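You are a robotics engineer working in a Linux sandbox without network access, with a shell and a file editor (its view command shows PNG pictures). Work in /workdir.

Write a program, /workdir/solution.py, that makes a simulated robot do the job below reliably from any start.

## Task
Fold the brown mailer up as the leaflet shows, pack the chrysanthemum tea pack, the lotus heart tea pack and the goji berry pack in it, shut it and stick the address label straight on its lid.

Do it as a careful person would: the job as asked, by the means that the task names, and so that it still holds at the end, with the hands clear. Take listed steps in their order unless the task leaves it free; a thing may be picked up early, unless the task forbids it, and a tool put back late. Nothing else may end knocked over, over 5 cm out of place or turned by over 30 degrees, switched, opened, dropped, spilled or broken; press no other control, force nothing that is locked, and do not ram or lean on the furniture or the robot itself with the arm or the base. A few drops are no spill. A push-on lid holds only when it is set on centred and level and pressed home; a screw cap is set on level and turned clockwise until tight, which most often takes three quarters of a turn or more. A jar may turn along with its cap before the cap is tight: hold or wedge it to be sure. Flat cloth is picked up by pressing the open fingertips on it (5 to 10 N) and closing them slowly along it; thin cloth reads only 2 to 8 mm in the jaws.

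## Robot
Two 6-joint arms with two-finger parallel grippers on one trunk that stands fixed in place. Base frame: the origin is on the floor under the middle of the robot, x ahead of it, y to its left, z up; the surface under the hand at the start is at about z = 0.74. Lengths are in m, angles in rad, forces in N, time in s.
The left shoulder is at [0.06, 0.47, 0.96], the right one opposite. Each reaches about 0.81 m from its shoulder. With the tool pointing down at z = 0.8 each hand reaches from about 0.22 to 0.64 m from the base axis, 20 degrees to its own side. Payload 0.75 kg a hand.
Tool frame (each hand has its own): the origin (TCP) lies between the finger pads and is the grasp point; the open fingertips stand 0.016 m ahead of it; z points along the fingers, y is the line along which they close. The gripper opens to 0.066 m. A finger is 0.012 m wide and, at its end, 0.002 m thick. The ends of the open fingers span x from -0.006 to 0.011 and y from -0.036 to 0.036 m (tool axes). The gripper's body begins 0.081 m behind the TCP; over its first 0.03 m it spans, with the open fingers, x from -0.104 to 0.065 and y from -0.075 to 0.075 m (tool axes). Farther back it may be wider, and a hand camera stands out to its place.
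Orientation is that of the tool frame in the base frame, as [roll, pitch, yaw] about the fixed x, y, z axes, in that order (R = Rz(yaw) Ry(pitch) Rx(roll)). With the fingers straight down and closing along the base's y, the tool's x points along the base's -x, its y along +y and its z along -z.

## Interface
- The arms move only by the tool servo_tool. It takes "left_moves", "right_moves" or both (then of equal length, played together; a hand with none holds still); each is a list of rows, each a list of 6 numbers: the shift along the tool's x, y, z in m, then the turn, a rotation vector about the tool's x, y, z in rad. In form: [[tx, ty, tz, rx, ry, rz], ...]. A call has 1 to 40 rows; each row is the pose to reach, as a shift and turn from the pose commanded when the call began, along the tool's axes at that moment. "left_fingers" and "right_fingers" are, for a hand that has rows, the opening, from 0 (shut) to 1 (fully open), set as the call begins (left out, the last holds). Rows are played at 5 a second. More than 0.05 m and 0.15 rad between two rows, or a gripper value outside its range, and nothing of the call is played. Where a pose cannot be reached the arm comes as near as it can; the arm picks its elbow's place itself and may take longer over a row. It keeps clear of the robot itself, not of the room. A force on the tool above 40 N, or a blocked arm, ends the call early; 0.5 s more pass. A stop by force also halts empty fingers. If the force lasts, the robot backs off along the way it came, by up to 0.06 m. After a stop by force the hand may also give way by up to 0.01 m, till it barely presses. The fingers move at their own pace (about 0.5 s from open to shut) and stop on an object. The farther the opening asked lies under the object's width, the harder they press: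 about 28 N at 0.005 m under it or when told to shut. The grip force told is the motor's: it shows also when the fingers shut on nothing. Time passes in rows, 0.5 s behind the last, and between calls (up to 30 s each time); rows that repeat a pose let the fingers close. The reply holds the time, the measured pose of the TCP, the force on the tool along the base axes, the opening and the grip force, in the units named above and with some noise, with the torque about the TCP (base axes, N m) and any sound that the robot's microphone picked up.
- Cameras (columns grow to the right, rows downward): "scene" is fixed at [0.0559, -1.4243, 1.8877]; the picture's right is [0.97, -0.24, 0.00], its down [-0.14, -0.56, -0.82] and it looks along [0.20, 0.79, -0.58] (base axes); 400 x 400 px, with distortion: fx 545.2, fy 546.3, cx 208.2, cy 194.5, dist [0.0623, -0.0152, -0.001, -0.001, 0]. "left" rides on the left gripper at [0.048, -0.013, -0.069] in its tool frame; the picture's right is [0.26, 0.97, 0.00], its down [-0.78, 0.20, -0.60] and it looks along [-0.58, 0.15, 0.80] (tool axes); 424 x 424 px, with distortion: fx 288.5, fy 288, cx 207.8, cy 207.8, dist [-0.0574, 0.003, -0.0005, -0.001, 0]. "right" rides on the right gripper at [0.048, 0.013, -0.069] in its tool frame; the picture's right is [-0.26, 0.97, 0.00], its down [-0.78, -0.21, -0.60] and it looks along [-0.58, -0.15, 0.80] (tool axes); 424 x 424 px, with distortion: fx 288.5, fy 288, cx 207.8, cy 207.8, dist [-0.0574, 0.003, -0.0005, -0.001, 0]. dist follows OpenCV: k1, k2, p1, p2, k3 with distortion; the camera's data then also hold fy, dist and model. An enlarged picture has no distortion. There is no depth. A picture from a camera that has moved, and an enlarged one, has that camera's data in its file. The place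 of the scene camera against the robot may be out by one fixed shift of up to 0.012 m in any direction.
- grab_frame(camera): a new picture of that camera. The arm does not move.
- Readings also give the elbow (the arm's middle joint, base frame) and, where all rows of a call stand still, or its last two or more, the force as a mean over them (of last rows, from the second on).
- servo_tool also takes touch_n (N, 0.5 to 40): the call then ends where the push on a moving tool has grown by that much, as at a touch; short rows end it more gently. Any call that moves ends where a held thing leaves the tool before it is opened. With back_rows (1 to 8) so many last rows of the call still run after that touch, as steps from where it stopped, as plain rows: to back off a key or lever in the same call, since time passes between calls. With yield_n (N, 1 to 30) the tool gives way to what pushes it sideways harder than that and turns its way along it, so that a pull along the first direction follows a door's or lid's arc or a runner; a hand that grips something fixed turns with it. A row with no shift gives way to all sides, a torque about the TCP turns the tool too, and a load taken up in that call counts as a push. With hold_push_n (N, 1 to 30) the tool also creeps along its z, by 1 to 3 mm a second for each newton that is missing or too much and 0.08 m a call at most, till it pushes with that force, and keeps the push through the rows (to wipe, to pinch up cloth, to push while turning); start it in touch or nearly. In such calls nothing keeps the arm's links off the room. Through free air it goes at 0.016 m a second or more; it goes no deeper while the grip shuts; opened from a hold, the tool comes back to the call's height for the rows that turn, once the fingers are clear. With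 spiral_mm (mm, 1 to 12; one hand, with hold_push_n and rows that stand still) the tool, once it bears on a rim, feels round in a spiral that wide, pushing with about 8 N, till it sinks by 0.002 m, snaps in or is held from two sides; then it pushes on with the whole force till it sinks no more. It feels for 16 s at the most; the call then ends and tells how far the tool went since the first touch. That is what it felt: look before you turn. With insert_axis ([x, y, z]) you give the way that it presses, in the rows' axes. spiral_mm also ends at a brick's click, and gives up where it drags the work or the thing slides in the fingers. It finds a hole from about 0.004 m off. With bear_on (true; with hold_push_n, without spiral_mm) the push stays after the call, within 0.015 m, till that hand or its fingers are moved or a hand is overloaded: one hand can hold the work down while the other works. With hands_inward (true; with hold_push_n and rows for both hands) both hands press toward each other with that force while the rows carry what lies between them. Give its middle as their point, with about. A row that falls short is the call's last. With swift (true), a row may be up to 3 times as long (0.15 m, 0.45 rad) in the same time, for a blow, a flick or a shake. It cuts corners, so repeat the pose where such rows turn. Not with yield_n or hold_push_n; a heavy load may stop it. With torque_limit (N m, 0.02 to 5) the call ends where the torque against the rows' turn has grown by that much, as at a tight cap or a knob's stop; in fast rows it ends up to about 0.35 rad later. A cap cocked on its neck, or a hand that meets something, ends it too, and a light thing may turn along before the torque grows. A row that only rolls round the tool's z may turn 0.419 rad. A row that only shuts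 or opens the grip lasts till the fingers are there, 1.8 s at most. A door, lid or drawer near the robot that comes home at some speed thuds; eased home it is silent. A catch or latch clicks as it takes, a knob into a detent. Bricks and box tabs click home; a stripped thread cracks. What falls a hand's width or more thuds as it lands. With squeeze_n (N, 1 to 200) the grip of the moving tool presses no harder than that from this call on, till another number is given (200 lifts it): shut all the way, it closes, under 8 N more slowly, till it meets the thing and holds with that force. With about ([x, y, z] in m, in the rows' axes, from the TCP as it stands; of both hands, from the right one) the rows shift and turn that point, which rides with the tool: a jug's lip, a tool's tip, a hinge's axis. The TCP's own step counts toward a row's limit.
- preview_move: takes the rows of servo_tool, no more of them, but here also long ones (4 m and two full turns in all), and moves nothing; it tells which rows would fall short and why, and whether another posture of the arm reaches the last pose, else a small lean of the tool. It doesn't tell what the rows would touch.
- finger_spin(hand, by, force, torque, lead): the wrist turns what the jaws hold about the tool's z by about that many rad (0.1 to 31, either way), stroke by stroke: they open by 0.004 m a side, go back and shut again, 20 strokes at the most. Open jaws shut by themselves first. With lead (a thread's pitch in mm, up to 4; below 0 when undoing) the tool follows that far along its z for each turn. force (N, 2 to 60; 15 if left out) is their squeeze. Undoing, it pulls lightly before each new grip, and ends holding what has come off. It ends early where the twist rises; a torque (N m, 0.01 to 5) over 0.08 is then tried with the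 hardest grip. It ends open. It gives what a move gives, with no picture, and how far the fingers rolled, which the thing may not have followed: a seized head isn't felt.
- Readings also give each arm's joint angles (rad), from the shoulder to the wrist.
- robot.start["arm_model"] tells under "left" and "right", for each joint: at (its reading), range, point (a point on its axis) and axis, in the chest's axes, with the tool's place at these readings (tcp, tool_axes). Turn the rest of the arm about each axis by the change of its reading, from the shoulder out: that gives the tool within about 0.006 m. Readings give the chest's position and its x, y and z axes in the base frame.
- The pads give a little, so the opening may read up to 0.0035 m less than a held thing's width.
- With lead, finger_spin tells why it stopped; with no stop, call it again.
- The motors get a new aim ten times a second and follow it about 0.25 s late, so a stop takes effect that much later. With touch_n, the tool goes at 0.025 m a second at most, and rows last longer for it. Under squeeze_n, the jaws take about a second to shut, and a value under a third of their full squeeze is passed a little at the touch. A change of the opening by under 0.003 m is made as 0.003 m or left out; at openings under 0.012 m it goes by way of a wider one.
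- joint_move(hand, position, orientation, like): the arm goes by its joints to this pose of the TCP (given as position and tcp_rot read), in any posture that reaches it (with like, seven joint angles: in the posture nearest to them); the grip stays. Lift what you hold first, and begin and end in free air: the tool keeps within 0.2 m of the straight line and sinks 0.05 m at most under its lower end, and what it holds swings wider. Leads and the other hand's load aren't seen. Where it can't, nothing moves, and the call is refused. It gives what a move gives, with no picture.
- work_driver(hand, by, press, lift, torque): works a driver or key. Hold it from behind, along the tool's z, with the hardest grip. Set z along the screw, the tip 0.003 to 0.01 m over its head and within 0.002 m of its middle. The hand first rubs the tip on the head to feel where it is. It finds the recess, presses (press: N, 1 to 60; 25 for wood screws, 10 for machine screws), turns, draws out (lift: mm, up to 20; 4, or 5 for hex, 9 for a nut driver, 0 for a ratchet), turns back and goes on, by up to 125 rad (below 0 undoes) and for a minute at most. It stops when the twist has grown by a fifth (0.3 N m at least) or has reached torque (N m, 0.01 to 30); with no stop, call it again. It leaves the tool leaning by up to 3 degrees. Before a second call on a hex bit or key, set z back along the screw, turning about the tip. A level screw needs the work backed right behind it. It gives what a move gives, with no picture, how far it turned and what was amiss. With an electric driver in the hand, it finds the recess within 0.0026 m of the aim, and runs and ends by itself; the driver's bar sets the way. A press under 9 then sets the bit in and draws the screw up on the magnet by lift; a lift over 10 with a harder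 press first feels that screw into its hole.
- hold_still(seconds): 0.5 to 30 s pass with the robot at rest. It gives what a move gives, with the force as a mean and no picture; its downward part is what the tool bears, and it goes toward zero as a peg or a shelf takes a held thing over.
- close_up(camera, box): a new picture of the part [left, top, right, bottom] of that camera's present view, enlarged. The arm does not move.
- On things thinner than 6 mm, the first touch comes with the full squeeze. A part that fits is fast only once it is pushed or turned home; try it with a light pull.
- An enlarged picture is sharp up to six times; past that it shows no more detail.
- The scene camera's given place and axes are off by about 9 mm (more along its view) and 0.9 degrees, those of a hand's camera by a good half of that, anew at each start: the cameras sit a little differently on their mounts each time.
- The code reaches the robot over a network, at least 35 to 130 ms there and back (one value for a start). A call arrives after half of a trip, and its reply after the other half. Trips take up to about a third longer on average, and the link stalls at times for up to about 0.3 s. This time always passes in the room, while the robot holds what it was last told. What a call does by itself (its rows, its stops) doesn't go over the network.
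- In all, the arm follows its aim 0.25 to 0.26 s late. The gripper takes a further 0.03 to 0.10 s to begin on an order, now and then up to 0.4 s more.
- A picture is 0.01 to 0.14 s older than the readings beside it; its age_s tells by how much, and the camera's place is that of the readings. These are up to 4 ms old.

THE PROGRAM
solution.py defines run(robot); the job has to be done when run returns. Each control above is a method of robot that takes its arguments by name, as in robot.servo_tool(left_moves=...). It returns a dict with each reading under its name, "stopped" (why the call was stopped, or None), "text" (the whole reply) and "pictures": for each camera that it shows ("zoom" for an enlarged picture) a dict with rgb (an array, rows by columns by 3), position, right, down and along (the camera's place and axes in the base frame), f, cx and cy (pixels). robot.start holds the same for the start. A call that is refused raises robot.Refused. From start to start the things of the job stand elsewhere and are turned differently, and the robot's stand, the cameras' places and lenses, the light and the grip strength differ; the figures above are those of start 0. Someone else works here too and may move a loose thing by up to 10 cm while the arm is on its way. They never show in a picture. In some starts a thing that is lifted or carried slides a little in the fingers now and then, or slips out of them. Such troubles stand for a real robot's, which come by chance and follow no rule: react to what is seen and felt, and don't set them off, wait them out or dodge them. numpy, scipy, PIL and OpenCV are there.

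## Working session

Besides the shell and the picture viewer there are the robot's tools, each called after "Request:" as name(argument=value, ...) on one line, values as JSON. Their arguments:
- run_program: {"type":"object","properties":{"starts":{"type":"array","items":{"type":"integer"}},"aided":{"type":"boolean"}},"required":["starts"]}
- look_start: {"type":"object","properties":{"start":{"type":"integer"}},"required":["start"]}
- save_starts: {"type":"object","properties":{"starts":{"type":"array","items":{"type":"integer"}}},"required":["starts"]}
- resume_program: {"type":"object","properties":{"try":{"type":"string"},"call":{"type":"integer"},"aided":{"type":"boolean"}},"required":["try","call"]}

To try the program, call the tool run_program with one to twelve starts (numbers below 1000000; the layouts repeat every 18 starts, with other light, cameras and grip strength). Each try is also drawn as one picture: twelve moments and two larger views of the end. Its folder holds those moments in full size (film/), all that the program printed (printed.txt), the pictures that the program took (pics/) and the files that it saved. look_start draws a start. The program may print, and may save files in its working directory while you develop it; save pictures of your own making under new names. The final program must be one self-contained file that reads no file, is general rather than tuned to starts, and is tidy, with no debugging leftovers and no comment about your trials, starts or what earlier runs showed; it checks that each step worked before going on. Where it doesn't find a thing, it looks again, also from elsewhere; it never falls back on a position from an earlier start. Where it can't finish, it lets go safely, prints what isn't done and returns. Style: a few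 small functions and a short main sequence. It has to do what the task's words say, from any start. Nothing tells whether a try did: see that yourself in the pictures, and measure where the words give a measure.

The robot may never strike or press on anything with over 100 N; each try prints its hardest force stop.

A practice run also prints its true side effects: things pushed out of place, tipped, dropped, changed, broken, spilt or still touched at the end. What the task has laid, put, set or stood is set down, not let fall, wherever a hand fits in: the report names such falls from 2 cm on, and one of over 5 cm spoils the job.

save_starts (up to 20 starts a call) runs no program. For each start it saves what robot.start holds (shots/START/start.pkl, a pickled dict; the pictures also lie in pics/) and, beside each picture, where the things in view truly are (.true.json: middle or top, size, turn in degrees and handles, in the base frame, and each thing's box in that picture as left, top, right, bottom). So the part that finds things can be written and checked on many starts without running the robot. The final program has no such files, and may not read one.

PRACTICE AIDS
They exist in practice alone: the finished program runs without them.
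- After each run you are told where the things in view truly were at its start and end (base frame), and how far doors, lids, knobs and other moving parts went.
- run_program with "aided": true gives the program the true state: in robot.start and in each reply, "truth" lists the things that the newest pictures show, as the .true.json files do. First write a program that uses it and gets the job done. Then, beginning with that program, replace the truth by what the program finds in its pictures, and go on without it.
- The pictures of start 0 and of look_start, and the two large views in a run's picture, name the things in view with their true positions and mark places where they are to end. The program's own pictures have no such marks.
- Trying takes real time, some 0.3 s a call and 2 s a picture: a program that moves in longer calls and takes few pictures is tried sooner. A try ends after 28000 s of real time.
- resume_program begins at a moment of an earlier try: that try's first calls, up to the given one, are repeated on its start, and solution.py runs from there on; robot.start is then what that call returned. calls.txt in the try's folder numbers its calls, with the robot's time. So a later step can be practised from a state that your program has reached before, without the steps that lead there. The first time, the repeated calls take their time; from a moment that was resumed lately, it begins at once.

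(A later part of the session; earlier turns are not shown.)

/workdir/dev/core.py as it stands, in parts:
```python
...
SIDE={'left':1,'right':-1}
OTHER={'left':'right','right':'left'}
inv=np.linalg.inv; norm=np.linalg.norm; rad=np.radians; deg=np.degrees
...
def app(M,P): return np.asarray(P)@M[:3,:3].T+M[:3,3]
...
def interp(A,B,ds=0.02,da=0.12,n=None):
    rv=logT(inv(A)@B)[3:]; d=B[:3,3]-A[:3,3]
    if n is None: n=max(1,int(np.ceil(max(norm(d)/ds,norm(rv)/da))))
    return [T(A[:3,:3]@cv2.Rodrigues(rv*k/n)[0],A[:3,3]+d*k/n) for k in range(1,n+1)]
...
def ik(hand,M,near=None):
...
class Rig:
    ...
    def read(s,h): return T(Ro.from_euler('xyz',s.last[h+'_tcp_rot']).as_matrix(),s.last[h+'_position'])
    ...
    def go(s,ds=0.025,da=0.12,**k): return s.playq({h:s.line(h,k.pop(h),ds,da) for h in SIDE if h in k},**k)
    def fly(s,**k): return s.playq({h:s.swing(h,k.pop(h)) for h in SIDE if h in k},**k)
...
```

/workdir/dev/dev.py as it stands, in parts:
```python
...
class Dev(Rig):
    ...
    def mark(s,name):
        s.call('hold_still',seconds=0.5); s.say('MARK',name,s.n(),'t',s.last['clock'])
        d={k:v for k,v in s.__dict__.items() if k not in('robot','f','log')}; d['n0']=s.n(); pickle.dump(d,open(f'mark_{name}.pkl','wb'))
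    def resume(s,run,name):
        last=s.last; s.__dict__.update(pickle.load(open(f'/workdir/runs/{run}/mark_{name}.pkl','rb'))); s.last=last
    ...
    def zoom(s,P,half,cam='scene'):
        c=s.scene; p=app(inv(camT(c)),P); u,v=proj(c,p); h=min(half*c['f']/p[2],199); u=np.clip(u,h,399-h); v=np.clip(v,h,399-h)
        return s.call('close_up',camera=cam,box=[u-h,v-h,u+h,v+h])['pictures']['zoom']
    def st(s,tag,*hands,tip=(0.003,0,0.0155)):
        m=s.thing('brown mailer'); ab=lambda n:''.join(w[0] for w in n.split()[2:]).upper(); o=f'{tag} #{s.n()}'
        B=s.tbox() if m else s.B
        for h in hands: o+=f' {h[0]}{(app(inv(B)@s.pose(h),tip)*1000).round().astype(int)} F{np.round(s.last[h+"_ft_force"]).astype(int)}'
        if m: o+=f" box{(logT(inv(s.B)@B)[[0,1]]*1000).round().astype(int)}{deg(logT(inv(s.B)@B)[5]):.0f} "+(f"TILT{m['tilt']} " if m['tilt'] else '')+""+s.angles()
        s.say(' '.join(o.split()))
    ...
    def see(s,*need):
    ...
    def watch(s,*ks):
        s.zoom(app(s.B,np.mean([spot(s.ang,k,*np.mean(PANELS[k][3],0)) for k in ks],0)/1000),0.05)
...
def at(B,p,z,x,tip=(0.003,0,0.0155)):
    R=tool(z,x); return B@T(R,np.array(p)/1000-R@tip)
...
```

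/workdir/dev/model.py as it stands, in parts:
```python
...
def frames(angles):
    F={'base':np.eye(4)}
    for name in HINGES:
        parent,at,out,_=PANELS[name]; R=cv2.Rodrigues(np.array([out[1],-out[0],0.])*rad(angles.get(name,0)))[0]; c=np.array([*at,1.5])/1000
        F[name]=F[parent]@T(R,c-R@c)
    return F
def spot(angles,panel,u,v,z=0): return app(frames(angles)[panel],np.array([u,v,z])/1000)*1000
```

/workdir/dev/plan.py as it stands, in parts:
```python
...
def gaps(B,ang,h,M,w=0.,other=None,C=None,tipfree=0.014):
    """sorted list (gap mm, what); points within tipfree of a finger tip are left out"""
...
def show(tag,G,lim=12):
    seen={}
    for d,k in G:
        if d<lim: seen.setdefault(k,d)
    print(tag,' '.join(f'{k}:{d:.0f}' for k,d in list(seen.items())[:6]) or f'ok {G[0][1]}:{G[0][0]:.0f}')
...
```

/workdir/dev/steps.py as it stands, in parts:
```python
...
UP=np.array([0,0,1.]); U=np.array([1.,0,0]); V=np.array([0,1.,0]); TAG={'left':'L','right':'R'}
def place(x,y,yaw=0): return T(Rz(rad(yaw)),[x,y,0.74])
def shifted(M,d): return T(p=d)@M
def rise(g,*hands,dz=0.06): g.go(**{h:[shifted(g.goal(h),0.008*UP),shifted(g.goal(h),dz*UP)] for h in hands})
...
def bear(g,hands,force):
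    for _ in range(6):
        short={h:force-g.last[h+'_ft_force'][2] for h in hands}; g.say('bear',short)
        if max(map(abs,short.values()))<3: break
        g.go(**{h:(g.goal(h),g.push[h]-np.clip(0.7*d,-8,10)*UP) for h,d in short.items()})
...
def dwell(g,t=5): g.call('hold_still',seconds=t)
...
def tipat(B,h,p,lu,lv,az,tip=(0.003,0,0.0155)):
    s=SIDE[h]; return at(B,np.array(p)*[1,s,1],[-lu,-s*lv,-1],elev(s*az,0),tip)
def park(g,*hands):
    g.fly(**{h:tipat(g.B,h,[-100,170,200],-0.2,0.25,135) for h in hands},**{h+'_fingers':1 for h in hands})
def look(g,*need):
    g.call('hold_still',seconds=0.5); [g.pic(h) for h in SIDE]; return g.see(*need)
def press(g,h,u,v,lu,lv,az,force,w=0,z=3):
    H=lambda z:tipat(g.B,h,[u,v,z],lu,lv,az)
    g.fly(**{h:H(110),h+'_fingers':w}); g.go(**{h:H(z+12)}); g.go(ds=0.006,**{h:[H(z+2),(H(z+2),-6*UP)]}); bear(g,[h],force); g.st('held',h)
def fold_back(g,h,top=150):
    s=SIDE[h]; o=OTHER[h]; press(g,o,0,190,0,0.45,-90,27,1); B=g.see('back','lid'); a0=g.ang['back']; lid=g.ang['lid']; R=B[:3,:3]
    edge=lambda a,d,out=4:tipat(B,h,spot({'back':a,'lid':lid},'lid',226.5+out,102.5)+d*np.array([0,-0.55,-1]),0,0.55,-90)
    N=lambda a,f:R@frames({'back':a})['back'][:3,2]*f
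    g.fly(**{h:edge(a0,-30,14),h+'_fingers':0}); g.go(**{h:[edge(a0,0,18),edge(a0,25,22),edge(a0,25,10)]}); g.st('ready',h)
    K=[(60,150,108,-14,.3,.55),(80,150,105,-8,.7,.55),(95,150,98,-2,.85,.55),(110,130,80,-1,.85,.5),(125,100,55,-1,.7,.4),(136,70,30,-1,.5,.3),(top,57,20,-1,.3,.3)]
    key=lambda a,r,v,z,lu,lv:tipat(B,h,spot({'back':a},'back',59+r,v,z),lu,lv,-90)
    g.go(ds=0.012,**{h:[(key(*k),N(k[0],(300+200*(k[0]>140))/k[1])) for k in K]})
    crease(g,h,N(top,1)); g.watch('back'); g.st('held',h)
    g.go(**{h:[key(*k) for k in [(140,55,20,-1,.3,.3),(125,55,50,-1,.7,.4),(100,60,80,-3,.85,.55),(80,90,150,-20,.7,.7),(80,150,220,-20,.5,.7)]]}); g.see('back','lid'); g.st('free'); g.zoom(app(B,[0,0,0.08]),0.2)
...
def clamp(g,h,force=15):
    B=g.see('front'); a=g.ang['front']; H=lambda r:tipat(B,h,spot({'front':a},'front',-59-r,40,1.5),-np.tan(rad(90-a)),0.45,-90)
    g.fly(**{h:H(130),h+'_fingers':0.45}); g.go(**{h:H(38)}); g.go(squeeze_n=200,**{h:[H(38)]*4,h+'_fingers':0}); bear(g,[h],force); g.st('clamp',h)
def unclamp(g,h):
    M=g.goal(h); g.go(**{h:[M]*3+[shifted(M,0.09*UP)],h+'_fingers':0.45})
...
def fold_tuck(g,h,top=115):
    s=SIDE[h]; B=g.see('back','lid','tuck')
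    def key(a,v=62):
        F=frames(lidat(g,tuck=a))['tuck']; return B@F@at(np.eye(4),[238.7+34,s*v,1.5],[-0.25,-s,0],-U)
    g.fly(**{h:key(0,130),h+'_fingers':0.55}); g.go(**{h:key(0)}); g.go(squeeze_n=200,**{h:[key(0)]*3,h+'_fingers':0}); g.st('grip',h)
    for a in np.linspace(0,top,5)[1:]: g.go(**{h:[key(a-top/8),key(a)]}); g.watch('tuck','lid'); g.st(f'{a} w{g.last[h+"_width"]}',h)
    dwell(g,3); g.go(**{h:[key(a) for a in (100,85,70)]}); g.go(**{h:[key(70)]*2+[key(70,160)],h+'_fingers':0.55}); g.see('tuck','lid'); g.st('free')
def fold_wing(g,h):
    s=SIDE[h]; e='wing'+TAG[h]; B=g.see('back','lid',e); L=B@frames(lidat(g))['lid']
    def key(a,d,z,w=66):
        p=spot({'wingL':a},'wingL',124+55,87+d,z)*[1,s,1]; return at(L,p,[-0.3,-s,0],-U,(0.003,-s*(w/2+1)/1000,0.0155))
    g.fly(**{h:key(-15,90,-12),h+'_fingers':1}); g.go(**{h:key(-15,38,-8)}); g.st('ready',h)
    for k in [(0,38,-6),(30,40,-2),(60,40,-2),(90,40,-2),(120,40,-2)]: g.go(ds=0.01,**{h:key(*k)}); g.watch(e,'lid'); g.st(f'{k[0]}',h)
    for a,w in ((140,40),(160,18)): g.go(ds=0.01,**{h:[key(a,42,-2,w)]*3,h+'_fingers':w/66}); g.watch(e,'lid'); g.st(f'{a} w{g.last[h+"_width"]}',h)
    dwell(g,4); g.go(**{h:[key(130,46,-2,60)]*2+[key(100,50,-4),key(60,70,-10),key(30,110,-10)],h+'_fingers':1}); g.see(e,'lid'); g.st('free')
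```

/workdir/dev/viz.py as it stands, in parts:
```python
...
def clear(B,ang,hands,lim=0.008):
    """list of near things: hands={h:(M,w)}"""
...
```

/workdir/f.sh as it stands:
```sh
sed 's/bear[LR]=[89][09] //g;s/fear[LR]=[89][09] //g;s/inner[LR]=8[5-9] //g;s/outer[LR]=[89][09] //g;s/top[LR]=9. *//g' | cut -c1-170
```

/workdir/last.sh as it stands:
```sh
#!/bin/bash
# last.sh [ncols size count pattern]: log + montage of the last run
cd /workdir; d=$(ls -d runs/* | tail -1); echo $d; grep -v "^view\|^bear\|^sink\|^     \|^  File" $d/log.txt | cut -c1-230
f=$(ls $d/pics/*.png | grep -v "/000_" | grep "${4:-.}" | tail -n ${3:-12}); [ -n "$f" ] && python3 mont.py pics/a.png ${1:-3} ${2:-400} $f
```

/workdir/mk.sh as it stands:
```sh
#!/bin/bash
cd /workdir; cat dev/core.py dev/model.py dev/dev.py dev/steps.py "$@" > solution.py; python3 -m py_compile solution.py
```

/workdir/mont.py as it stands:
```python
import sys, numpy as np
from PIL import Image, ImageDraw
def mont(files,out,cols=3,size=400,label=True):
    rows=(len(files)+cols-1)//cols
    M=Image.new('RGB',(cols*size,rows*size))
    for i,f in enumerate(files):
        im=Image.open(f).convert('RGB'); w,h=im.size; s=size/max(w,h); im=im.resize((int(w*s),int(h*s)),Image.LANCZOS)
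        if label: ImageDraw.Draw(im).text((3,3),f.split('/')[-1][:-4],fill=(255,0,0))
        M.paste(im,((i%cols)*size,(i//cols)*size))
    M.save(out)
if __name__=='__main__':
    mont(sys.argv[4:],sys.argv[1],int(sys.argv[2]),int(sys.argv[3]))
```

Request:
resume_program(try="050_start3", call=405, aided=true)

```text
start 3: the program ran to its end; ended at 653 s after 86 calls; force stops 0; side effects: tp box front is still touched; tp box flap is still touched; picture: runs/052_start3/film.png
truly, at the start (base frame, m): brown mailer middle [0.328, -0.001, 0.741], turned -94.0 degrees; chrysanthemum tea pack middle [0.521, 0.203, 0.756], turned -4.0 degrees; brown mailer inside top [0.332, -0.001, 0.743], turned -94.0 degrees; lotus heart tea pack middle [0.532, 0.29, 0.756], turned -11.0 degrees; goji berry pack middle [0.543, 0.378, 0.756], turned -5.0 degrees; address label middle [0.382, -0.39, 0.815], turned -79.0 degrees; brown mailer left inner wall middle [0.34, 0.201, 0.742], turned to -0.0 degrees (shut 90.0, open 0.0); brown mailer left wall top middle [0.338, 0.165, 0.742], turned to -0.0 degrees (shut 90.0, open 0.0); brown mailer left outer wall middle [0.336, 0.13, 0.741], turned to 0.0 degrees (shut 90.0, open 0.0); brown mailer right front ear middle [0.23, -0.117, 0.741], turned to -0.0 degrees (shut 90.0, open 0.0); brown mailer right outer wall middle [0.32, -0.132, 0.741], turned to 0.0 degrees (shut 90.0, open 0.0); brown mailer front wall middle [0.237, 0.005, 0.741], turned to 0.0 degrees (shut 90.0, open 0.0); brown mailer right wall top middle [0.318, -0.168, 0.741], turned to -0.0 degrees (shut 90.0, open 0.0); brown mailer left back ear middle [0.425, 0.114, 0.741], turned to 0.0 degrees (shut 90.0, open 0.0); brown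 mailer left front ear middle [0.245, 0.125, 0.741], turned to -0.0 degrees (shut 90.0, open 0.0); brown mailer right inner wall middle [0.316, -0.203, 0.741], turned to -0.0 degrees (shut 90.0, open 0.0)
truly, at the end (base frame, m): brown mailer middle [0.327, -0.036, 0.742], turned -90.0 degrees; chrysanthemum tea pack middle [0.329, -0.034, 0.752], turned 0.0 degrees; brown mailer inside top [0.331, -0.036, 0.744], turned -90.0 degrees; lotus heart tea pack middle [0.33, -0.033, 0.769], turned -179.0 degrees; goji berry pack middle [0.328, -0.035, 0.786], turned -179.0 degrees; address label middle [0.382, -0.39, 0.815], turned -79.0 degrees; brown mailer front wall middle [0.268, -0.037, 0.774], turned to 89.8 degrees (shut 90.0, open 0.0); brown mailer right front ear middle [0.295, -0.131, 0.773], turned to 89.5 degrees (shut 90.0, open 0.0); brown mailer right wall top middle [0.327, -0.131, 0.807], turned to 93.4 degrees (shut 90.0, open 0.0); brown mailer tuck flap middle [0.369, -0.036, 0.949], turned to 23.1 degrees (shut 90.0, open 0.0); brown mailer right inner wall middle [0.328, -0.128, 0.775], turned to 85.9 degrees (shut 90.0, open 0.0); brown mailer right outer wall middle [0.328, -0.135, 0.775], turned to 89.6 degrees (shut 90.0, open 0.0); brown mailer left lid wing middle [0.383, 0.075, 0.866], turned to 1.2 degrees (shut 90.0, open 0.0); brown mailer lid middle [0.384, -0.036, 0.866], turned to 1.7 degrees (shut 90.0, open 0.0); brown mailer back wall middle [0.386, -0.036, 0.776], turned to 89.5 degrees (shut 90.0, open 0.0); brown mailer right lid wing middle [0.385, -0.147, 0.866], turned to -1.3 degrees (shut 90.0, open 0.0)
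truly, parts that move: brown mailer left inner wall turns from 90 (shut) to 0 (open) degrees: -0 at the start, -0 to 87 on the way, 87 at the end; brown mailer left wall top turns from 90 (shut) to 0 (open) degrees: -0 at the start, -0 to 92.4 on the way, 92.4 at the end; brown mailer left outer wall turns from 90 (shut) to 0 (open) degrees: 0 at the start, 0 to 89.6 on the way, 89.6 at the end; brown mailer right front ear turns from 90 (shut) to 0 (open) degrees: -0 at the start, -0 to 89.5 on the way, 89.5 at the end; brown mailer right outer wall turns from 90 (shut) to 0 (open) degrees: 0 at the start, 0 to 89.7 on the way, 89.6 at the end; brown mailer front wall turns from 90 (shut) to 0 (open) degrees: 0 at the start, 0 to 89.8 on the way, 89.8 at the end; brown mailer right wall top turns from 90 (shut) to 0 (open) degrees: -0 at the start, -0 to 93.5 on the way, 93.4 at the end; brown mailer left back ear turns from 90 (shut) to 0 (open) degrees: 0 at the start, 0 to 89.5 on the way, 89.5 at the end
```

```bash
cd /workdir; ./last.sh 4 400 12 "left\|zoom" | ./f.sh | tail -50
```

```text
runs/052_start3
top #412 r[ -1 -92 69] F[ 2 2 19] box[0 0]0 TILT1 back=89 front=90 
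at #420 l[203 232 15] F[-2 1 2] box[-1 -1]0 back=89 
grip 0.0441 6.0
down #429 l[3 2 8] F[-5 12 6] box[ 0 -1]0 back=89 front=90 
at #438 l[212 322 10] F[ 2 -1 3] box[ 0 -2]0 back=89 front=90 
grip 0.0442 6.2
down #447 l[ 6 4 26] F[ 1 -2 2] box[ 0 -2]0 back=89 front=90 
at #456 l[226 407 11] F[1 0 2] box[ 0 -2]0 back=89 front=90 
grip 0.0437 5.8
down #465 l[ 4 2 45] F[ 2 -2 2] box[ 0 -2]0 back=89 front=90 
MARK packed 474 t 635.0
clamp #480 r[-60 -37 49] F[ 0 -2 18] box[1 1]0 back=89 front=90 
unseen {'tuck'}
grip #489 l[ 59 62 217] F[-2 4 2] box[0 0]0 back=90 front=90 
28.75 w0.002 #491 l[ 39 62 215] F[ 4 -3 -4] box[ 1 -1]-1 TILT1 back=90 front=90 lid=2 tuck=23
Traceback (most recent call last):
<run_path>.Unreachable: left [0.37 0.05 0.96] [ 0.7   0.36  2.05  2.16  0.86 -3.12]
```

View /workdir/pics/a.png

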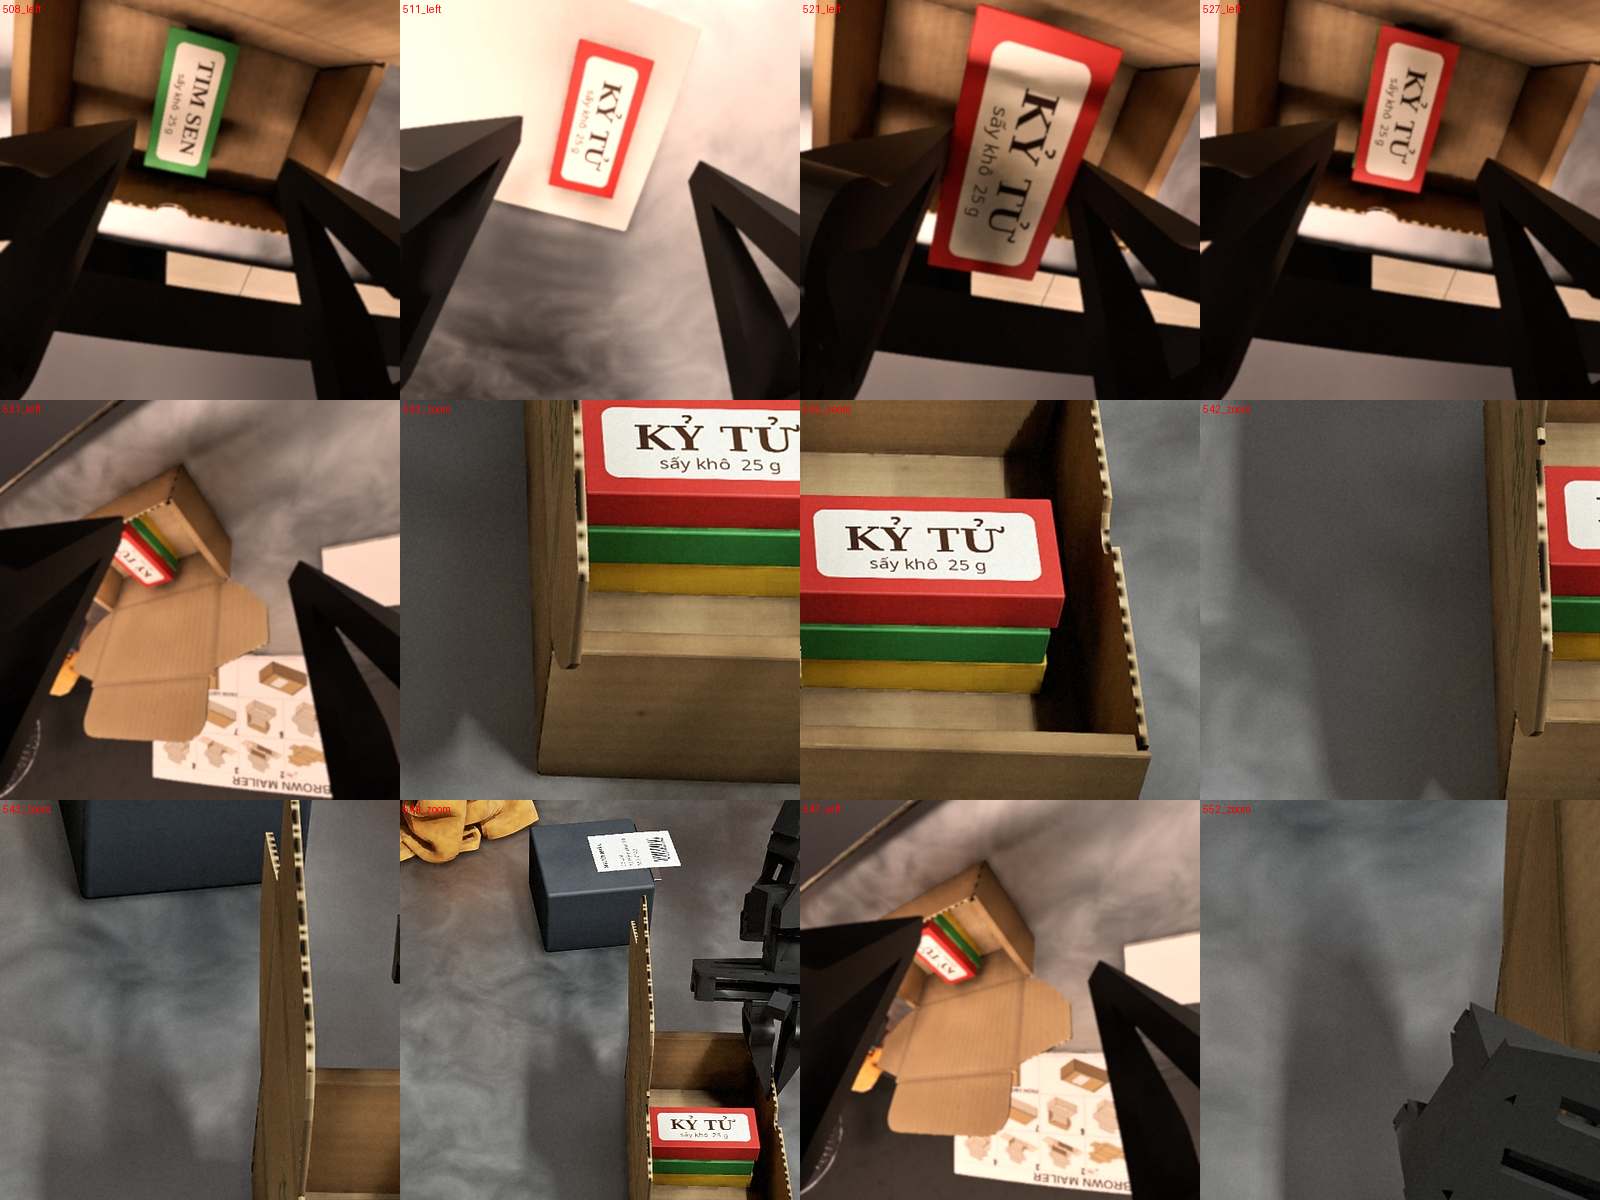

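```bash
cd /workdir; cat > dev/p1.py <<'E'
from plan import *
ROOM.clear()
exec(open('/workdir/dev/steps.py').read())
A={'front':90,'back':90,'lid':0}
for t in 'LR': A.update({'fear'+t:90,'bear'+t:90,'outer'+t:90,'top'+t:92,'inner'+t:87})
for B in (place(.325,-.034),place(.325,0.1)):
  for h in SIDE:
    s=SIDE[h]
    for a in (0,40,80,115):
        ang={**A,'tuck':a}; F=frames(ang)['tuck']; M=B@F@at(np.eye(4),[238.7+34,s*62,1.5],[-0.25,-s,0],U)
        o=tipat(B,OTHER[h],spot({'front':90},'front',-59-38,40,1.5),0,0.45,-90)
        show(f'{h} {a} {ik(h,M)}',[x for x in gaps(B,ang,h,M,0.003,(o,0.003)) if x[1]!='fing-tuck'],25)
E
cd dev; python3 p1.py
```

```text
left 0 [0.62 0.43 1.89 1.83 0.95 0.82] ok d405-wingL:35
left 40 [ 0.71  0.38  2.08  2.2   0.9  -0.16] ok d405-wingL:34
left 80 [ 0.77  0.48  2.16  2.5   1.11 -1.11] ok rail-wingL:26
left 115 [ 0.75  0.64  2.11  2.53  1.36 -1.78] rail-wingL:18 d405-wingL:23
right 0 [0.47 0.34 2.04 1.74 1.07 0.77] ok d405-wingR:35
right 40 [ 0.55  0.29  2.23  2.08  1.02 -0.17] ok d405-wingR:34
right 80 [ 0.6   0.41  2.33  2.35  1.23 -1.12] ok rail-wingR:26
right 115 [ 0.58  0.6   2.27  2.38  1.48 -1.81] rail-wingR:18 d405-wingR:23
left 0 [0.29 0.29 2.14 1.63 1.19 0.74] ok d405-wingL:35
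left 40 [ 0.35  0.23  2.34  1.91  1.14 -0.17] ok d405-wingL:34
left 80 [ 0.39  0.36  2.44  2.16  1.34 -1.12] ok rail-wingL:26
left 115 [ 0.38  0.57  2.39  2.18  1.57 -1.84] rail-wingL:18 d405-wingL:23
right 0 [0.74 0.53 1.7  1.86 0.84 0.9 ] ok d405-wingR:35
right 40 [ 0.83  0.48  1.88  2.27  0.78 -0.14] ok d405-wingR:34
right 80 [ 0.89  0.57  1.96  2.6   0.98 -1.1 ] ok rail-wingR:26
right 115 [ 0.88  0.71  1.92  2.64  1.22 -1.76] rail-wingR:18 d405-wingR:23
```

```bash
cd /workdir; python3 - <<'E'
s=open('dev/steps.py').read()
s=s.replace("[238.7+34,s*v,1.5],[-0.25,-s,0],-U)","[238.7+34,s*v,1.5],[-0.25,-s,0],U)").replace("B=g.see('back','lid','tuck')","B=g.see('back','lid')")
s=s.replace("return at(L,p,[-0.3,-s,0],-U,(0.003,-s*(w/2+1)/1000,0.0155))","return at(L,p,[-0.3,-s,0],U,(0.003,s*(w/2+1)/1000,0.0155))")
open('dev/steps.py','w').write(s)
E
cat > dev/p1.py <<'E'
from plan import *
ROOM.clear()
exec(open('/workdir/dev/steps.py').read())
A={'front':90,'back':90,'lid':0,'tuck':60}
for t in 'LR': A.update({'fear'+t:90,'bear'+t:90,'outer'+t:90,'top'+t:92,'inner'+t:87})
B=place(.325,-.034); h='left'; s=1
o=tipat(B,OTHER[h],spot({'front':90},'front',-59-38,40,1.5),0,0.45,-90)
for X,sg in ((U,1),(-U,-1)):
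  for a,d,z,w in [(0,38,-6,66),(30,40,-2,66),(60,40,-2,66),(90,40,-2,66),(120,40,-2,66),(140,42,-2,40),(160,42,-2,18)]:
    ang={**A,'wingL':a}; L=B@frames(ang)['lid']; p=spot({'wingL':a},'wingL',124+55,87+d,z); M=at(L,p,[-0.3,-s,0],X,(0.003,sg*s*(w/2+1)/1000,0.0155))
    tips=[(app(inv(L)@M,[0.003,k*w/2000,0.0155])*1000).round() for k in (1,-1)]
    show(f'{a} {ik(h,M)} {tips}',gaps(B,ang,h,M,w/1000,(o,0.003)),15)
E
cd dev; python3 p1.py
```

```text
0 [0.44 0.65 1.87 1.76 1.08 0.64] [array([179., 125.,  -7.]), array([179., 125., -73.])] fing-wingL:-4
30 [0.47 0.61 1.96 1.81 1.07 0.58] [array([179., 123.,  17.]), array([179., 123., -49.])] fing-wingL:1
60 [0.52 0.59 1.99 1.87 1.05 0.55] [array([179., 110.,  33.]), array([179., 110., -33.])] fing-wingL:5
90 [0.58 0.6  1.98 1.91 1.02 0.55] [array([179.,  90.,  40.]), array([179.,  90., -25.])] fing-wingL:7
120 [0.61 0.63 1.91 1.93 0.99 0.58] [array([179.,  70.,  37.]), array([179.,  70., -29.])] fing-wingL:6
140 [0.65 0.63 1.9  1.96 0.97 0.58] [array([179.,  57.,  30.]), array([179.,  57., -10.])] fing-wingL:7 fing-lid:9
160 [0.67 0.64 1.88 1.97 0.95 0.6 ] [array([179.,  49.,  18.]), array([179.,  49.,   0.])] fing-lid:1 fing-wingL:5
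0 [ 0.44  0.63  1.87  1.75  1.07 -2.48] [array([179., 125., -73.]), array([179., 125.,  -7.])] fing-wingL:-4
30 [ 0.47  0.59  1.96  1.81  1.07 -2.54] [array([179., 123., -49.]), array([179., 123.,  17.])] fing-wingL:1
60 [ 0.53  0.58  1.99  1.86  1.05 -2.57] [array([179., 110., -33.]), array([179., 110.,  33.])] fing-wingL:4
90 [ 0.58  0.59  1.97  1.91  1.01 -2.57] [array([179.,  90., -25.]), array([179.,  90.,  40.])] fing-wingL:7
120 [ 0.62  0.61  1.91  1.92  0.98 -2.54] [array([179.,  70., -29.]), array([179.,  70.,  37.])] fing-wingL:5
140 [ 0.65  0.62  1.9   1.95  0.96 -2.54] [array([179.,  57., -10.]), array([179.,  57.,  30.])] fing-wingL:6 fing-lid:9
160 [ 0.67  0.63  1.88  1.96  0.95 -2.53] [array([179.,  49.,   0.]), array([179.,  49.,  18.])] fing-lid:1 fing-wingL:4
```

```bash
cd /workdir; sed -i "s/key(-15,38,-8)/key(-10,38,-10)/; s/for k in \[(0,38,-6),(30,40,-2),(60,40,-2),(90,40,-2),(120,40,-2)\]/for k in [(0,40,-6),(30,42,-2),(60,42,0),(90,42,0),(120,42,0)]/" dev/steps.py; cat > dev/e.py <<'E'
def main(g):
    g.resume('052_start3','packed')
    clamp(g,'right'); fold_tuck(g,'left'); g.mark('tuck'); fold_wing(g,'left'); park(g,'left'); g.mark('wingL')
E
./mk.sh dev/e.py
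```

```text
(no output)
```

Request:
resume_program(try="052_start3", call=474, aided=true)

```text
start 3: the program ran to its end; ended at 694 s after 50 calls; force stops 0; side effects: tp box front is still touched; picture: runs/053_start3/film.png
truly, at the start (base frame, m): brown mailer middle [0.328, -0.001, 0.741], turned -94.0 degrees; chrysanthemum tea pack middle [0.521, 0.203, 0.756], turned -4.0 degrees; brown mailer inside top [0.332, -0.001, 0.743], turned -94.0 degrees; lotus heart tea pack middle [0.532, 0.29, 0.756], turned -11.0 degrees; goji berry pack middle [0.543, 0.378, 0.756], turned -5.0 degrees; address label middle [0.382, -0.39, 0.815], turned -79.0 degrees; brown mailer left inner wall middle [0.34, 0.201, 0.742], turned to -0.0 degrees (shut 90.0, open 0.0); brown mailer left wall top middle [0.338, 0.165, 0.742], turned to -0.0 degrees (shut 90.0, open 0.0); brown mailer left outer wall middle [0.336, 0.13, 0.741], turned to 0.0 degrees (shut 90.0, open 0.0); brown mailer right front ear middle [0.23, -0.117, 0.741], turned to -0.0 degrees (shut 90.0, open 0.0); brown mailer right outer wall middle [0.32, -0.132, 0.741], turned to 0.0 degrees (shut 90.0, open 0.0); brown mailer front wall middle [0.237, 0.005, 0.741], turned to 0.0 degrees (shut 90.0, open 0.0); brown mailer right wall top middle [0.318, -0.168, 0.741], turned to -0.0 degrees (shut 90.0, open 0.0); brown mailer left back ear middle [0.425, 0.114, 0.741], turned to 0.0 degrees (shut 90.0, open 0.0); brown mailer left front ear middle [0.245, 0.125, 0.741], turned to -0.0 degrees (shut 90.0, open 0.0); brown mailer right inner wall middle [0.316, -0.203, 0.741], turned to -0.0 degrees (shut 90.0, open 0.0)
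truly, at the end (base frame, m): brown mailer middle [0.328, -0.037, 0.742], turned -90.0 degrees; chrysanthemum tea pack middle [0.33, -0.035, 0.752], turned 0.0 degrees; brown mailer inside top [0.332, -0.037, 0.743], turned -90.0 degrees; lotus heart tea pack middle [0.331, -0.034, 0.768], turned -179.0 degrees; goji berry pack middle [0.329, -0.037, 0.785], turned -179.0 degrees; address label middle [0.382, -0.39, 0.815], turned -79.0 degrees; brown mailer front wall middle [0.269, -0.037, 0.774], turned to 88.8 degrees (shut 90.0, open 0.0); brown mailer right front ear middle [0.295, -0.132, 0.773], turned to 89.5 degrees (shut 90.0, open 0.0); brown mailer right wall top middle [0.329, -0.132, 0.806], turned to 93.4 degrees (shut 90.0, open 0.0); brown mailer right inner wall middle [0.329, -0.128, 0.774], turned to 86.0 degrees (shut 90.0, open 0.0); brown mailer right outer wall middle [0.329, -0.136, 0.774], turned to 89.6 degrees (shut 90.0, open 0.0); brown mailer right back ear middle [0.361, -0.132, 0.773], turned to 89.5 degrees (shut 90.0, open 0.0); brown mailer back wall middle [0.387, -0.037, 0.774], turned to 90.1 degrees (shut 90.0, open 0.0); brown mailer lid middle [0.388, -0.037, 0.864], turned to -1.3 degrees (shut 90.0, open 0.0); brown mailer right lid wing middle [0.39, -0.148, 0.864], turned to -1.3 degrees (shut 90.0, open 0.0); brown mailer left inner wall middle [0.328, 0.054, 0.774], turned to 87.0 degrees (shut 90.0, open 0.0)
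truly, parts that move: brown mailer left inner wall turns from 90 (shut) to 0 (open) degrees: -0 at the start, -0 to 87 on the way, 87 at the end; brown mailer left wall top turns from 90 (shut) to 0 (open) degrees: -0 at the start, -0 to 92.4 on the way, 92.3 at the end; brown mailer left outer wall turns from 90 (shut) to 0 (open) degrees: 0 at the start, 0 to 89.6 on the way, 89.6 at the end; brown mailer right front ear turns from 90 (shut) to 0 (open) degrees: -0 at the start, -0 to 89.5 on the way, 89.5 at the end; brown mailer right outer wall turns from 90 (shut) to 0 (open) degrees: 0 at the start, 0 to 89.7 on the way, 89.6 at the end; brown mailer front wall turns from 90 (shut) to 0 (open) degrees: 0 at the start, 0 to 91.1 on the way, 88.8 at the end; brown mailer right wall top turns from 90 (shut) to 0 (open) degrees: -0 at the start, -0 to 93.5 on the way, 93.4 at the end; brown mailer left back ear turns from 90 (shut) to 0 (open) degrees: 0 at the start, 0 to 89.5 on the way, 89.5 at the end
```

```bash
cd /workdir; ./last.sh 5 300 20 "zoom" | ./f.sh | tail -50
```

```text
runs/053_start3
clamp #481 r[-60 -37 49] F[ 0 2 15] box[1 1]0 back=89 front=90 
grip #485 l[ 58 61 214] F[-4 5 1] box[0 0]0 back=90 front=89 tuck=-2
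28.75 w0.002 #487 l[ 39 61 214] F[ 3 -4 -5] box[ 1 -1]0 TILT2 back=90 front=90 lid=2 tuck=22
57.5 w0.002 #489 l[ 25 61 202] F[ 1 -3 2] box[ 2 -1]-1 TILT1 back=89 front=89 lid=3 tuck=51
86.25 w0.0019 #491 l[ 19 61 186] F[ 0 -4 1] box[ 2 -1]-1 TILT1 back=89 front=89 lid=4 tuck=80
115.0 w0.0019 #493 l[ 22 61 169] F[-6 3 4] box[ 2 -1]-1 back=89 front=89 lid=4 tuck=108
unseen {'tuck'}
free #501 box[0 0]0 TILT1 back=89 front=90 
MARK tuck 502 t 668.9
FLY? 503 {'l.d405-feeder': -33}
ready #505 l[109 121 121] F[-5 3 2] box[0 0]0 TILT1 back=90 front=89 
0 #507 l[102 125 127] F[ 6 -2 -3] box[0 0]0 TILT1 back=90 front=89 
30 #509 l[ 79 124 127] F[ 7 -1 -4] box[0 0]1 TILT2 back=91 front=90 lid=6 wingL=13
60 #511 l[ 63 110 127] F[ 7 2 -4] box[0 0]1 TILT3 back=91 front=91 lid=7 wingL=38
90 #513 l[ 52 93 123] F[-2 6 3] box[ 0 -1]0 TILT2 back=92 front=90 lid=7 wingL=86
120 #515 l[ 53 71 121] F[-4 5 3] box[ 0 -1]0 TILT1 back=92 front=90 lid=2 wingL=123
140 w0.0399 #517 l[ 47 59 120] F[-4 4 1] box[ 0 -1]0 back=89 front=89 tuck=61 wingL=134
160 w0.0181 #519 l[ 51 51 122] F[-4 5 2] box[ 0 -1]0 back=90 front=89 tuck=61 wingL=158
free #522 box[0 0]0 back=90 front=89 lid=-6 wingL=92
FLY? 522 {'l.d405-feeder': -28}
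MARK wingL 524 t 694.0
```

```bash
cd /workdir; cat > dev/p1.py <<'E'
from plan import *
ROOM.clear()
exec(open('/workdir/dev/steps.py').read())
A={'front':90,'back':90,'lid':0,'tuck':61,'wingL':90,'wingR':90}
for t in 'LR': A.update({'fear'+t:90,'bear'+t:90,'outer'+t:90,'top'+t:92,'inner'+t:87})
for B in (place(.325,-.034),place(.325,0.12)):
  top=tipat(B,'right',[10,95,68],0,0.9,-90)
  lid=lambda a:tipat(B,'left',spot({'back':90,'lid':a},'lid',124+95,30,-3),np.interp(a,[0,60],[0.3,0.1]),0.5,-90)
  tuck=lambda a,f,r:tipat(B,'right',spot({'back':90,'lid':a,'tuck':f},'tuck',238.7+r,30,-3),np.interp(a+f,[120,175],[-0.1,-0.35]),0.5,-90)
  for a in (0,20,40,57):
    ang={**A,'lid':a}; show(f'L {a} {ik("left",lid(a))}',gaps(B,ang,'left',lid(a),0,(top,0)),20);  show(f'  R {ik("right",top)}',gaps(B,ang,'right',top,0),20)
  for a,f,r in ((57,61,42),(57,90,40),(57,118,36),(68,110,26)):
    ang={**A,'lid':a,'tuck':f}; M=tuck(a,f,r); show(f'R {a} {f} {ik("right",M)}',gaps(B,ang,'right',M,0,(lid(a),0)),20)
E
cd dev; python3 p1.py
```

```text
L 0 [0.78 0.73 1.03 0.54 1.29 2.29] fing-tuck:-4 fing-lid:5
  R [0.62 0.39 2.16 1.4  0.59 0.97] fing-outerR:7 cam-wingR:10
L 20 [0.84 0.61 1.26 0.52 1.12 2.27] fing-lid:1
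  R [0.62 0.39 2.16 1.4  0.59 0.97] fing-wingR:7 cam-lid:10
L 40 [0.9  0.53 1.44 0.5  0.95 2.26] fing-lid:3
  R [0.62 0.39 2.16 1.4  0.59 0.97] fing-wingR:5
L 57 [0.95 0.5  1.56 0.49 0.81 2.26] fing-lid:5
  R [0.62 0.39 2.16 1.4  0.59 0.97] fing-wingR:5
R 57 61 [1.07 0.22 2.06 0.34 0.43 2.34] fing-tuck:5
R 57 90 [1.09 0.26 2.09 0.1  0.3  2.52] fing-tuck:3
R 57 118 [ 1.11  0.28  2.09 -0.33  0.24  2.9 ] fing-tuck:-3 sing:9 roll:15
R 68 110 [ 1.13  0.3   2.11 -0.43  0.21  3.02] REACH:-50 fing-lid:-3 fing-tuck:6 rail-platform:16
L 0 [0.53 0.4  1.6  0.57 1.2  1.94] fing-tuck:-4 fing-lid:5
  R [0.9  0.62 1.69 1.14 0.47 1.52] fing-outerR:7 cam-wingR:10
L 20 [0.58 0.29 1.78 0.58 1.06 1.92] fing-lid:1
  R [0.9  0.62 1.69 1.14 0.47 1.52] fing-wingR:7 cam-lid:10
L 40 [0.64 0.22 1.95 0.6  0.9  1.89] fing-lid:3
  R [0.9  0.62 1.69 1.14 0.47 1.52] fing-wingR:5
L 57 [0.69 0.19 2.07 0.63 0.76 1.85] fing-lid:5
  R [0.9  0.62 1.69 1.14 0.47 1.52] fing-wingR:5
R 57 61 [1.22 0.61 1.4  0.11 0.67 2.69] fing-tuck:5
R 57 90 [ 1.24  0.63  1.43 -0.07  0.58  2.81] fing-tuck:3
R 57 118 [ 1.25  0.65  1.43 -0.29  0.55  2.95] fing-tuck:-3 roll:10
R 68 110 [ 1.26  0.66  1.45 -0.31  0.53  2.99] fing-lid:-3 fing-tuck:6 roll:6 rail-platform:16
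```

```bash
cd /workdir/dev; python3 - <<'E'
s=open('p1.py').read()
s=s.replace("np.interp(a+f,[120,175],[-0.1,-0.35]),0.5,-90)","np.interp(a+f,[120,175],[-0.1,-0.45]),0.1,-135)").replace("238.7+r,30","238.7+r,40").replace("124+95,30,-3),np.interp(a,[0,60],[0.3,0.1]),0.5","124+98,35,-3),np.interp(a,[0,60],[0.5,0.15]),0.55").replace("for a in (0,20,40,57)","for a in (0,57)")
open('p1.py','w').write(s)
E
python3 p1.py
```

```text
L 0 [0.73 0.82 0.9  0.64 1.45 2.32] fing-tuck:-1 fing-lid:6
  R [0.62 0.39 2.16 1.4  0.59 0.97] fing-outerR:7 cam-wingR:10
L 57 [0.92 0.49 1.59 0.58 0.82 2.18] fing-lid:5
  R [0.62 0.39 2.16 1.4  0.59 0.97] fing-wingR:5
R 57 61 [ 1.14  0.33  1.79 -0.06  0.89  1.97] rail-OTHER.cam:5 fing-tuck:6
R 57 90 [ 1.19  0.35  1.85 -0.3   0.77  2.19] fing-tuck:4 rail-OTHER.cam:10 rail-OTHER.rail:18 rail-OTHER.fing:19
R 57 118 [ 1.23  0.37  1.88 -0.56  0.73  2.45] fing-tuck:-1 rail-OTHER.cam:11 rail-OTHER.rail:19 rail-OTHER.fing:19
R 68 110 [ 1.25  0.38  1.9  -0.58  0.71  2.49] fing-lid:-2 fing-tuck:4 rail-OTHER.cam:7 rail-OTHER.rail:18
L 0 [0.48 0.49 1.5  0.63 1.38 1.97] fing-tuck:-1 fing-lid:6
  R [0.9  0.62 1.69 1.14 0.47 1.52] fing-outerR:7 cam-wingR:10
L 57 [0.65 0.2  2.08 0.7  0.81 1.78] fing-lid:5
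  R [0.9  0.62 1.69 1.14 0.47 1.52] fing-wingR:5
R 57 61 [ 1.26  0.81  0.95 -0.07  1.26  2.06] rail-OTHER.cam:5 fing-tuck:6
R 57 90 [ 1.3   0.81  1.03 -0.25  1.15  2.18] fing-tuck:4 rail-OTHER.cam:10 rail-OTHER.rail:18 rail-OTHER.fing:19
R 57 118 [ 1.32  0.82  1.07 -0.43  1.09  2.32] fing-tuck:-1 rail-OTHER.cam:11 rail-OTHER.rail:19 rail-OTHER.fing:19
R 68 110 [ 1.34  0.82  1.09 -0.44  1.07  2.35] fing-lid:-2 fing-tuck:4 rail-OTHER.cam:7 rail-OTHER.rail:18
```

```bash
cd /workdir; cat >> dev/steps.py <<'E'
def shut(g,h):
    o=OTHER[h]; press(g,o,10,95,0,0.9,-90,18,z=68); B=g.see('lid'); R=B[:3,:3]; a0=g.ang['lid']; f0=g.ang['tuck']
    lid=lambda a,z=0:tipat(B,h,spot({'back':90,'lid':a},'lid',124+95,35,z),np.interp(a,[0,60],[0.5,0.1]),0.55,-90)
    N=lambda a,f:R@frames({'back':90,'lid':a})['lid'][:3,2]*f
    tuck=lambda a,f,r,z=-1:tipat(B,o,spot({'back':90,'lid':a,'tuck':f},'tuck',238.7+r,42,z),np.interp(a+f,[120,175],[-0.1,-0.45]),0.2,-110)
    g.fly(**{h:[tipat(B,h,[0,200,280],0.2,0.55,-90),shifted(lid(a0,-25),0.1*UP)],h+'_fingers':0}); g.go(**{h:lid(a0,-20)}); g.st('ready',h)
    for a in (0,15,30,45,57): g.go(ds=0.012,**{h:(lid(a,-2),N(a,2))}); g.watch('lid','tuck'); g.st(f'lid {a}',h,o)
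    rise(g,o,dz=0.08); g.fly(**{o:tuck(57,f0,45,-50)}); g.go(**{o:tuck(57,f0,45,-10)})
    for f,r in ((f0,44),(90,42),(105,40),(118,38)): g.go(ds=0.01,**{o:tuck(57,f,r)}); g.watch('lid','tuck'); g.st(f'tuck {f}',h,o)
    for a,r in ((63,33),(69,26)): g.go(ds=0.006,**{o:tuck(a,178-a,r),h:(lid(a,-1),N(a,3))}); g.watch('lid','tuck'); g.st(f'in {a}',h,o)
    g.go(**{o:[tuck(69,109,22,-15),shifted(tuck(69,109,22,-15),[0,SIDE[o]*0.08,0.08])]}); g.watch('lid','tuck'); g.st('left',h); g.mark('tucked')
    for a in (78,86,90): g.go(ds=0.008,**{h:(lid(a),N(a,6))}); g.watch('lid','tuck'); g.st(f'lid {a}',h)
    bear(g,[h],15); dwell(g); g.watch('lid','tuck'); g.st('home',h); rise(g,h); g.watch('lid','tuck'); g.st('free'); dwell(g,3); g.zoom(app(B,[0,0,0.05]),0.13); g.st('free')
E
cat > dev/e.py <<'E'
def main(g):
    g.resume('053_start3','wingL'); import sys; sys.path.insert(0,'/workdir/dev'); import plan; plan.ROOM.clear()
    unclamp(g,'right'); park(g,'right'); clamp(g,'left'); fold_wing(g,'right'); park(g,'right'); g.mark('wingR')
    unclamp(g,'left'); park(g,'left'); look(g,'lid'); g.mark('open'); shut(g,'left'); park(g,*SIDE); look(g); g.mark('shut')
E
./mk.sh dev/e.py
```

```text
(no output)
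```

Request:
resume_program(try="053_start3", call=524, aided=true)

```text
start 3: the program ran to its end; ended at 731 s after 31 calls; force stops 1, the hardest at 40 N; side effects: tp box front is still touched; tp box flap is still touched; tp box left dust is still touched; picture: runs/054_start3/film.png
truly, at the start (base frame, m): brown mailer middle [0.328, -0.001, 0.741], turned -94.0 degrees; chrysanthemum tea pack middle [0.521, 0.203, 0.756], turned -4.0 degrees; brown mailer inside top [0.332, -0.001, 0.743], turned -94.0 degrees; lotus heart tea pack middle [0.532, 0.29, 0.756], turned -11.0 degrees; goji berry pack middle [0.543, 0.378, 0.756], turned -5.0 degrees; address label middle [0.382, -0.39, 0.815], turned -79.0 degrees; brown mailer left inner wall middle [0.34, 0.201, 0.742], turned to -0.0 degrees (shut 90.0, open 0.0); brown mailer left wall top middle [0.338, 0.165, 0.742], turned to -0.0 degrees (shut 90.0, open 0.0); brown mailer left outer wall middle [0.336, 0.13, 0.741], turned to 0.0 degrees (shut 90.0, open 0.0); brown mailer right front ear middle [0.23, -0.117, 0.741], turned to -0.0 degrees (shut 90.0, open 0.0); brown mailer right outer wall middle [0.32, -0.132, 0.741], turned to 0.0 degrees (shut 90.0, open 0.0); brown mailer front wall middle [0.237, 0.005, 0.741], turned to 0.0 degrees (shut 90.0, open 0.0); brown mailer right wall top middle [0.318, -0.168, 0.741], turned to -0.0 degrees (shut 90.0, open 0.0); brown mailer left back ear middle [0.425, 0.114, 0.741], turned to 0.0 degrees (shut 90.0, open 0.0); brown mailer left front ear middle [0.245, 0.125, 0.741], turned to -0.0 degrees (shut 90.0, open 0.0); brown mailer right inner wall middle [0.316, -0.203, 0.741], turned to -0.0 degrees (shut 90.0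, open 0.0)
truly, at the end (base frame, m): brown mailer middle [0.344, -0.039, 0.746], turned -93.0 degrees; chrysanthemum tea pack middle [0.346, -0.036, 0.756], turned -2.0 degrees; brown mailer inside top [0.348, -0.039, 0.747], turned -93.0 degrees; lotus heart tea pack middle [0.35, -0.035, 0.773], turned 179.0 degrees; goji berry pack middle [0.35, -0.038, 0.79], turned 179.0 degrees; address label middle [0.391, -0.44, 0.815], turned -67.0 degrees; brown mailer front wall middle [0.284, -0.036, 0.783], turned to 84.2 degrees (shut 90.0, open 0.0); brown mailer left front ear middle [0.315, 0.058, 0.782], turned to 89.5 degrees (shut 90.0, open 0.0); brown mailer left wall top middle [0.353, 0.056, 0.811], turned to 90.2 degrees (shut 90.0, open 0.0); brown mailer left inner wall middle [0.35, 0.052, 0.779], turned to 89.1 degrees (shut 90.0, open 0.0); brown mailer left outer wall middle [0.351, 0.059, 0.779], turned to 89.5 degrees (shut 90.0, open 0.0); brown mailer right lid wing middle [0.377, -0.119, 0.858], turned to 111.4 degrees (shut 90.0, open 0.0); brown mailer right wall top middle [0.344, -0.134, 0.811], turned to 90.3 degrees (shut 90.0, open 0.0); brown mailer left lid wing middle [0.383, 0.043, 0.858], turned to 99.4 degrees (shut 90.0, open 0.0); brown mailer tuck flap middle [0.368, -0.04, 0.901], turned to 115.2 degrees (shut 90.0, open 0.0); brown mailer right outer wall middle [0.342, -0.137, 0.779], turned to 89.5 degrees (shut 90.0, open 0.0)
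truly, parts that move: brown mailer left inner wall turns from 90 (shut) to 0 (open) degrees: -0 at the start, -0 to 89.1 on the way, 89.1 at the end; brown mailer left wall top turns from 90 (shut) to 0 (open) degrees: -0 at the start, -0 to 92.4 on the way, 90.2 at the end; brown mailer left outer wall turns from 90 (shut) to 0 (open) degrees: 0 at the start, 0 to 89.6 on the way, 89.5 at the end; brown mailer right front ear turns from 90 (shut) to 0 (open) degrees: -0 at the start, -0 to 89.5 on the way, 89.5 at the end; brown mailer right outer wall turns from 90 (shut) to 0 (open) degrees: 0 at the start, 0 to 89.6 on the way, 89.5 at the end; brown mailer front wall turns from 90 (shut) to 0 (open) degrees: 0 at the start, 0 to 91.1 on the way, 84.2 at the end; brown mailer right wall top turns from 90 (shut) to 0 (open) degrees: -0 at the start, -0 to 93.4 on the way, 90.3 at the end; brown mailer left back ear turns from 90 (shut) to 0 (open) degrees: 0 at the start, 0 to 89.5 on the way, 89.5 at the end
```

```bash
cd /workdir; ./last.sh 6 260 18 "zoom" | ./f.sh | tail -50
```

```text
runs/054_start3
FLY? 527 {'l.fing-tuck': 2}
clamp #531 l[-62 32 62] F[ 3 2 14] box[15 -5]-4 TILT3 back=84 front=84 lid=21 tuck=115 wingL=100
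unseen {'wingR'}
FLY? 537 {'r.fing-wingR': 1}
ready #539 r[ 116 -134 150] F[ -3 -17 20] box[0 0]-0 TILT3 back=84 front=84 lid=21 tuck=115 wingL=100
0 #541 r[ 103 -130 152] F[ 9 -4 5] box[0 0]-0 TILT3 back=84 front=84 lid=21 tuck=115 wingL=100
30 #543 r[ 83 -128 151] F[14 -5 8] box[0 0]-0 TILT3 back=81 front=84 lid=21 tuck=115 wingL=100 wingR=12
60 #545 r[ 76 -121 152] F[ 10 -18 22] box[0 0]-0 TILT3 back=81 front=84 lid=21 tuck=115 wingL=100 wingR=23
90 #547 r[ 54 -88 135] F[ 1 -2 2] box[-1 0]-0 TILT3 back=81 front=84 lid=21 tuck=115 wingR=98
120 #549 r[ 54 -80 131] F[ -6 -20 8] box[3 3]2 TILT4 back=80 front=84 lid=21 tuck=115 wingR=109
140 w0.0399 #551 r[ 41 -64 128] F[-2 -6 2] box[5 5]3 TILT5 back=79 front=84 lid=21 tuck=115 wingR=126
160 w0.0168 #553 r[ 51 -56 130] F[ 1 -7 2] box[2 4]2 TILT4 back=80 front=84 lid=21 tuck=115 wingR=158
STOP stopped in row 9 (right hand): the force on the tool passed its limit at 40 N (the readings are from after the stop); the commanded pose is now the measured one
Traceback (most recent call last):
<run_path>.Stopped: stopped in row 9 (right hand): the force on the tool passed its limit at 40 N (the readings are from after the stop); the commanded pose is now the me
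```

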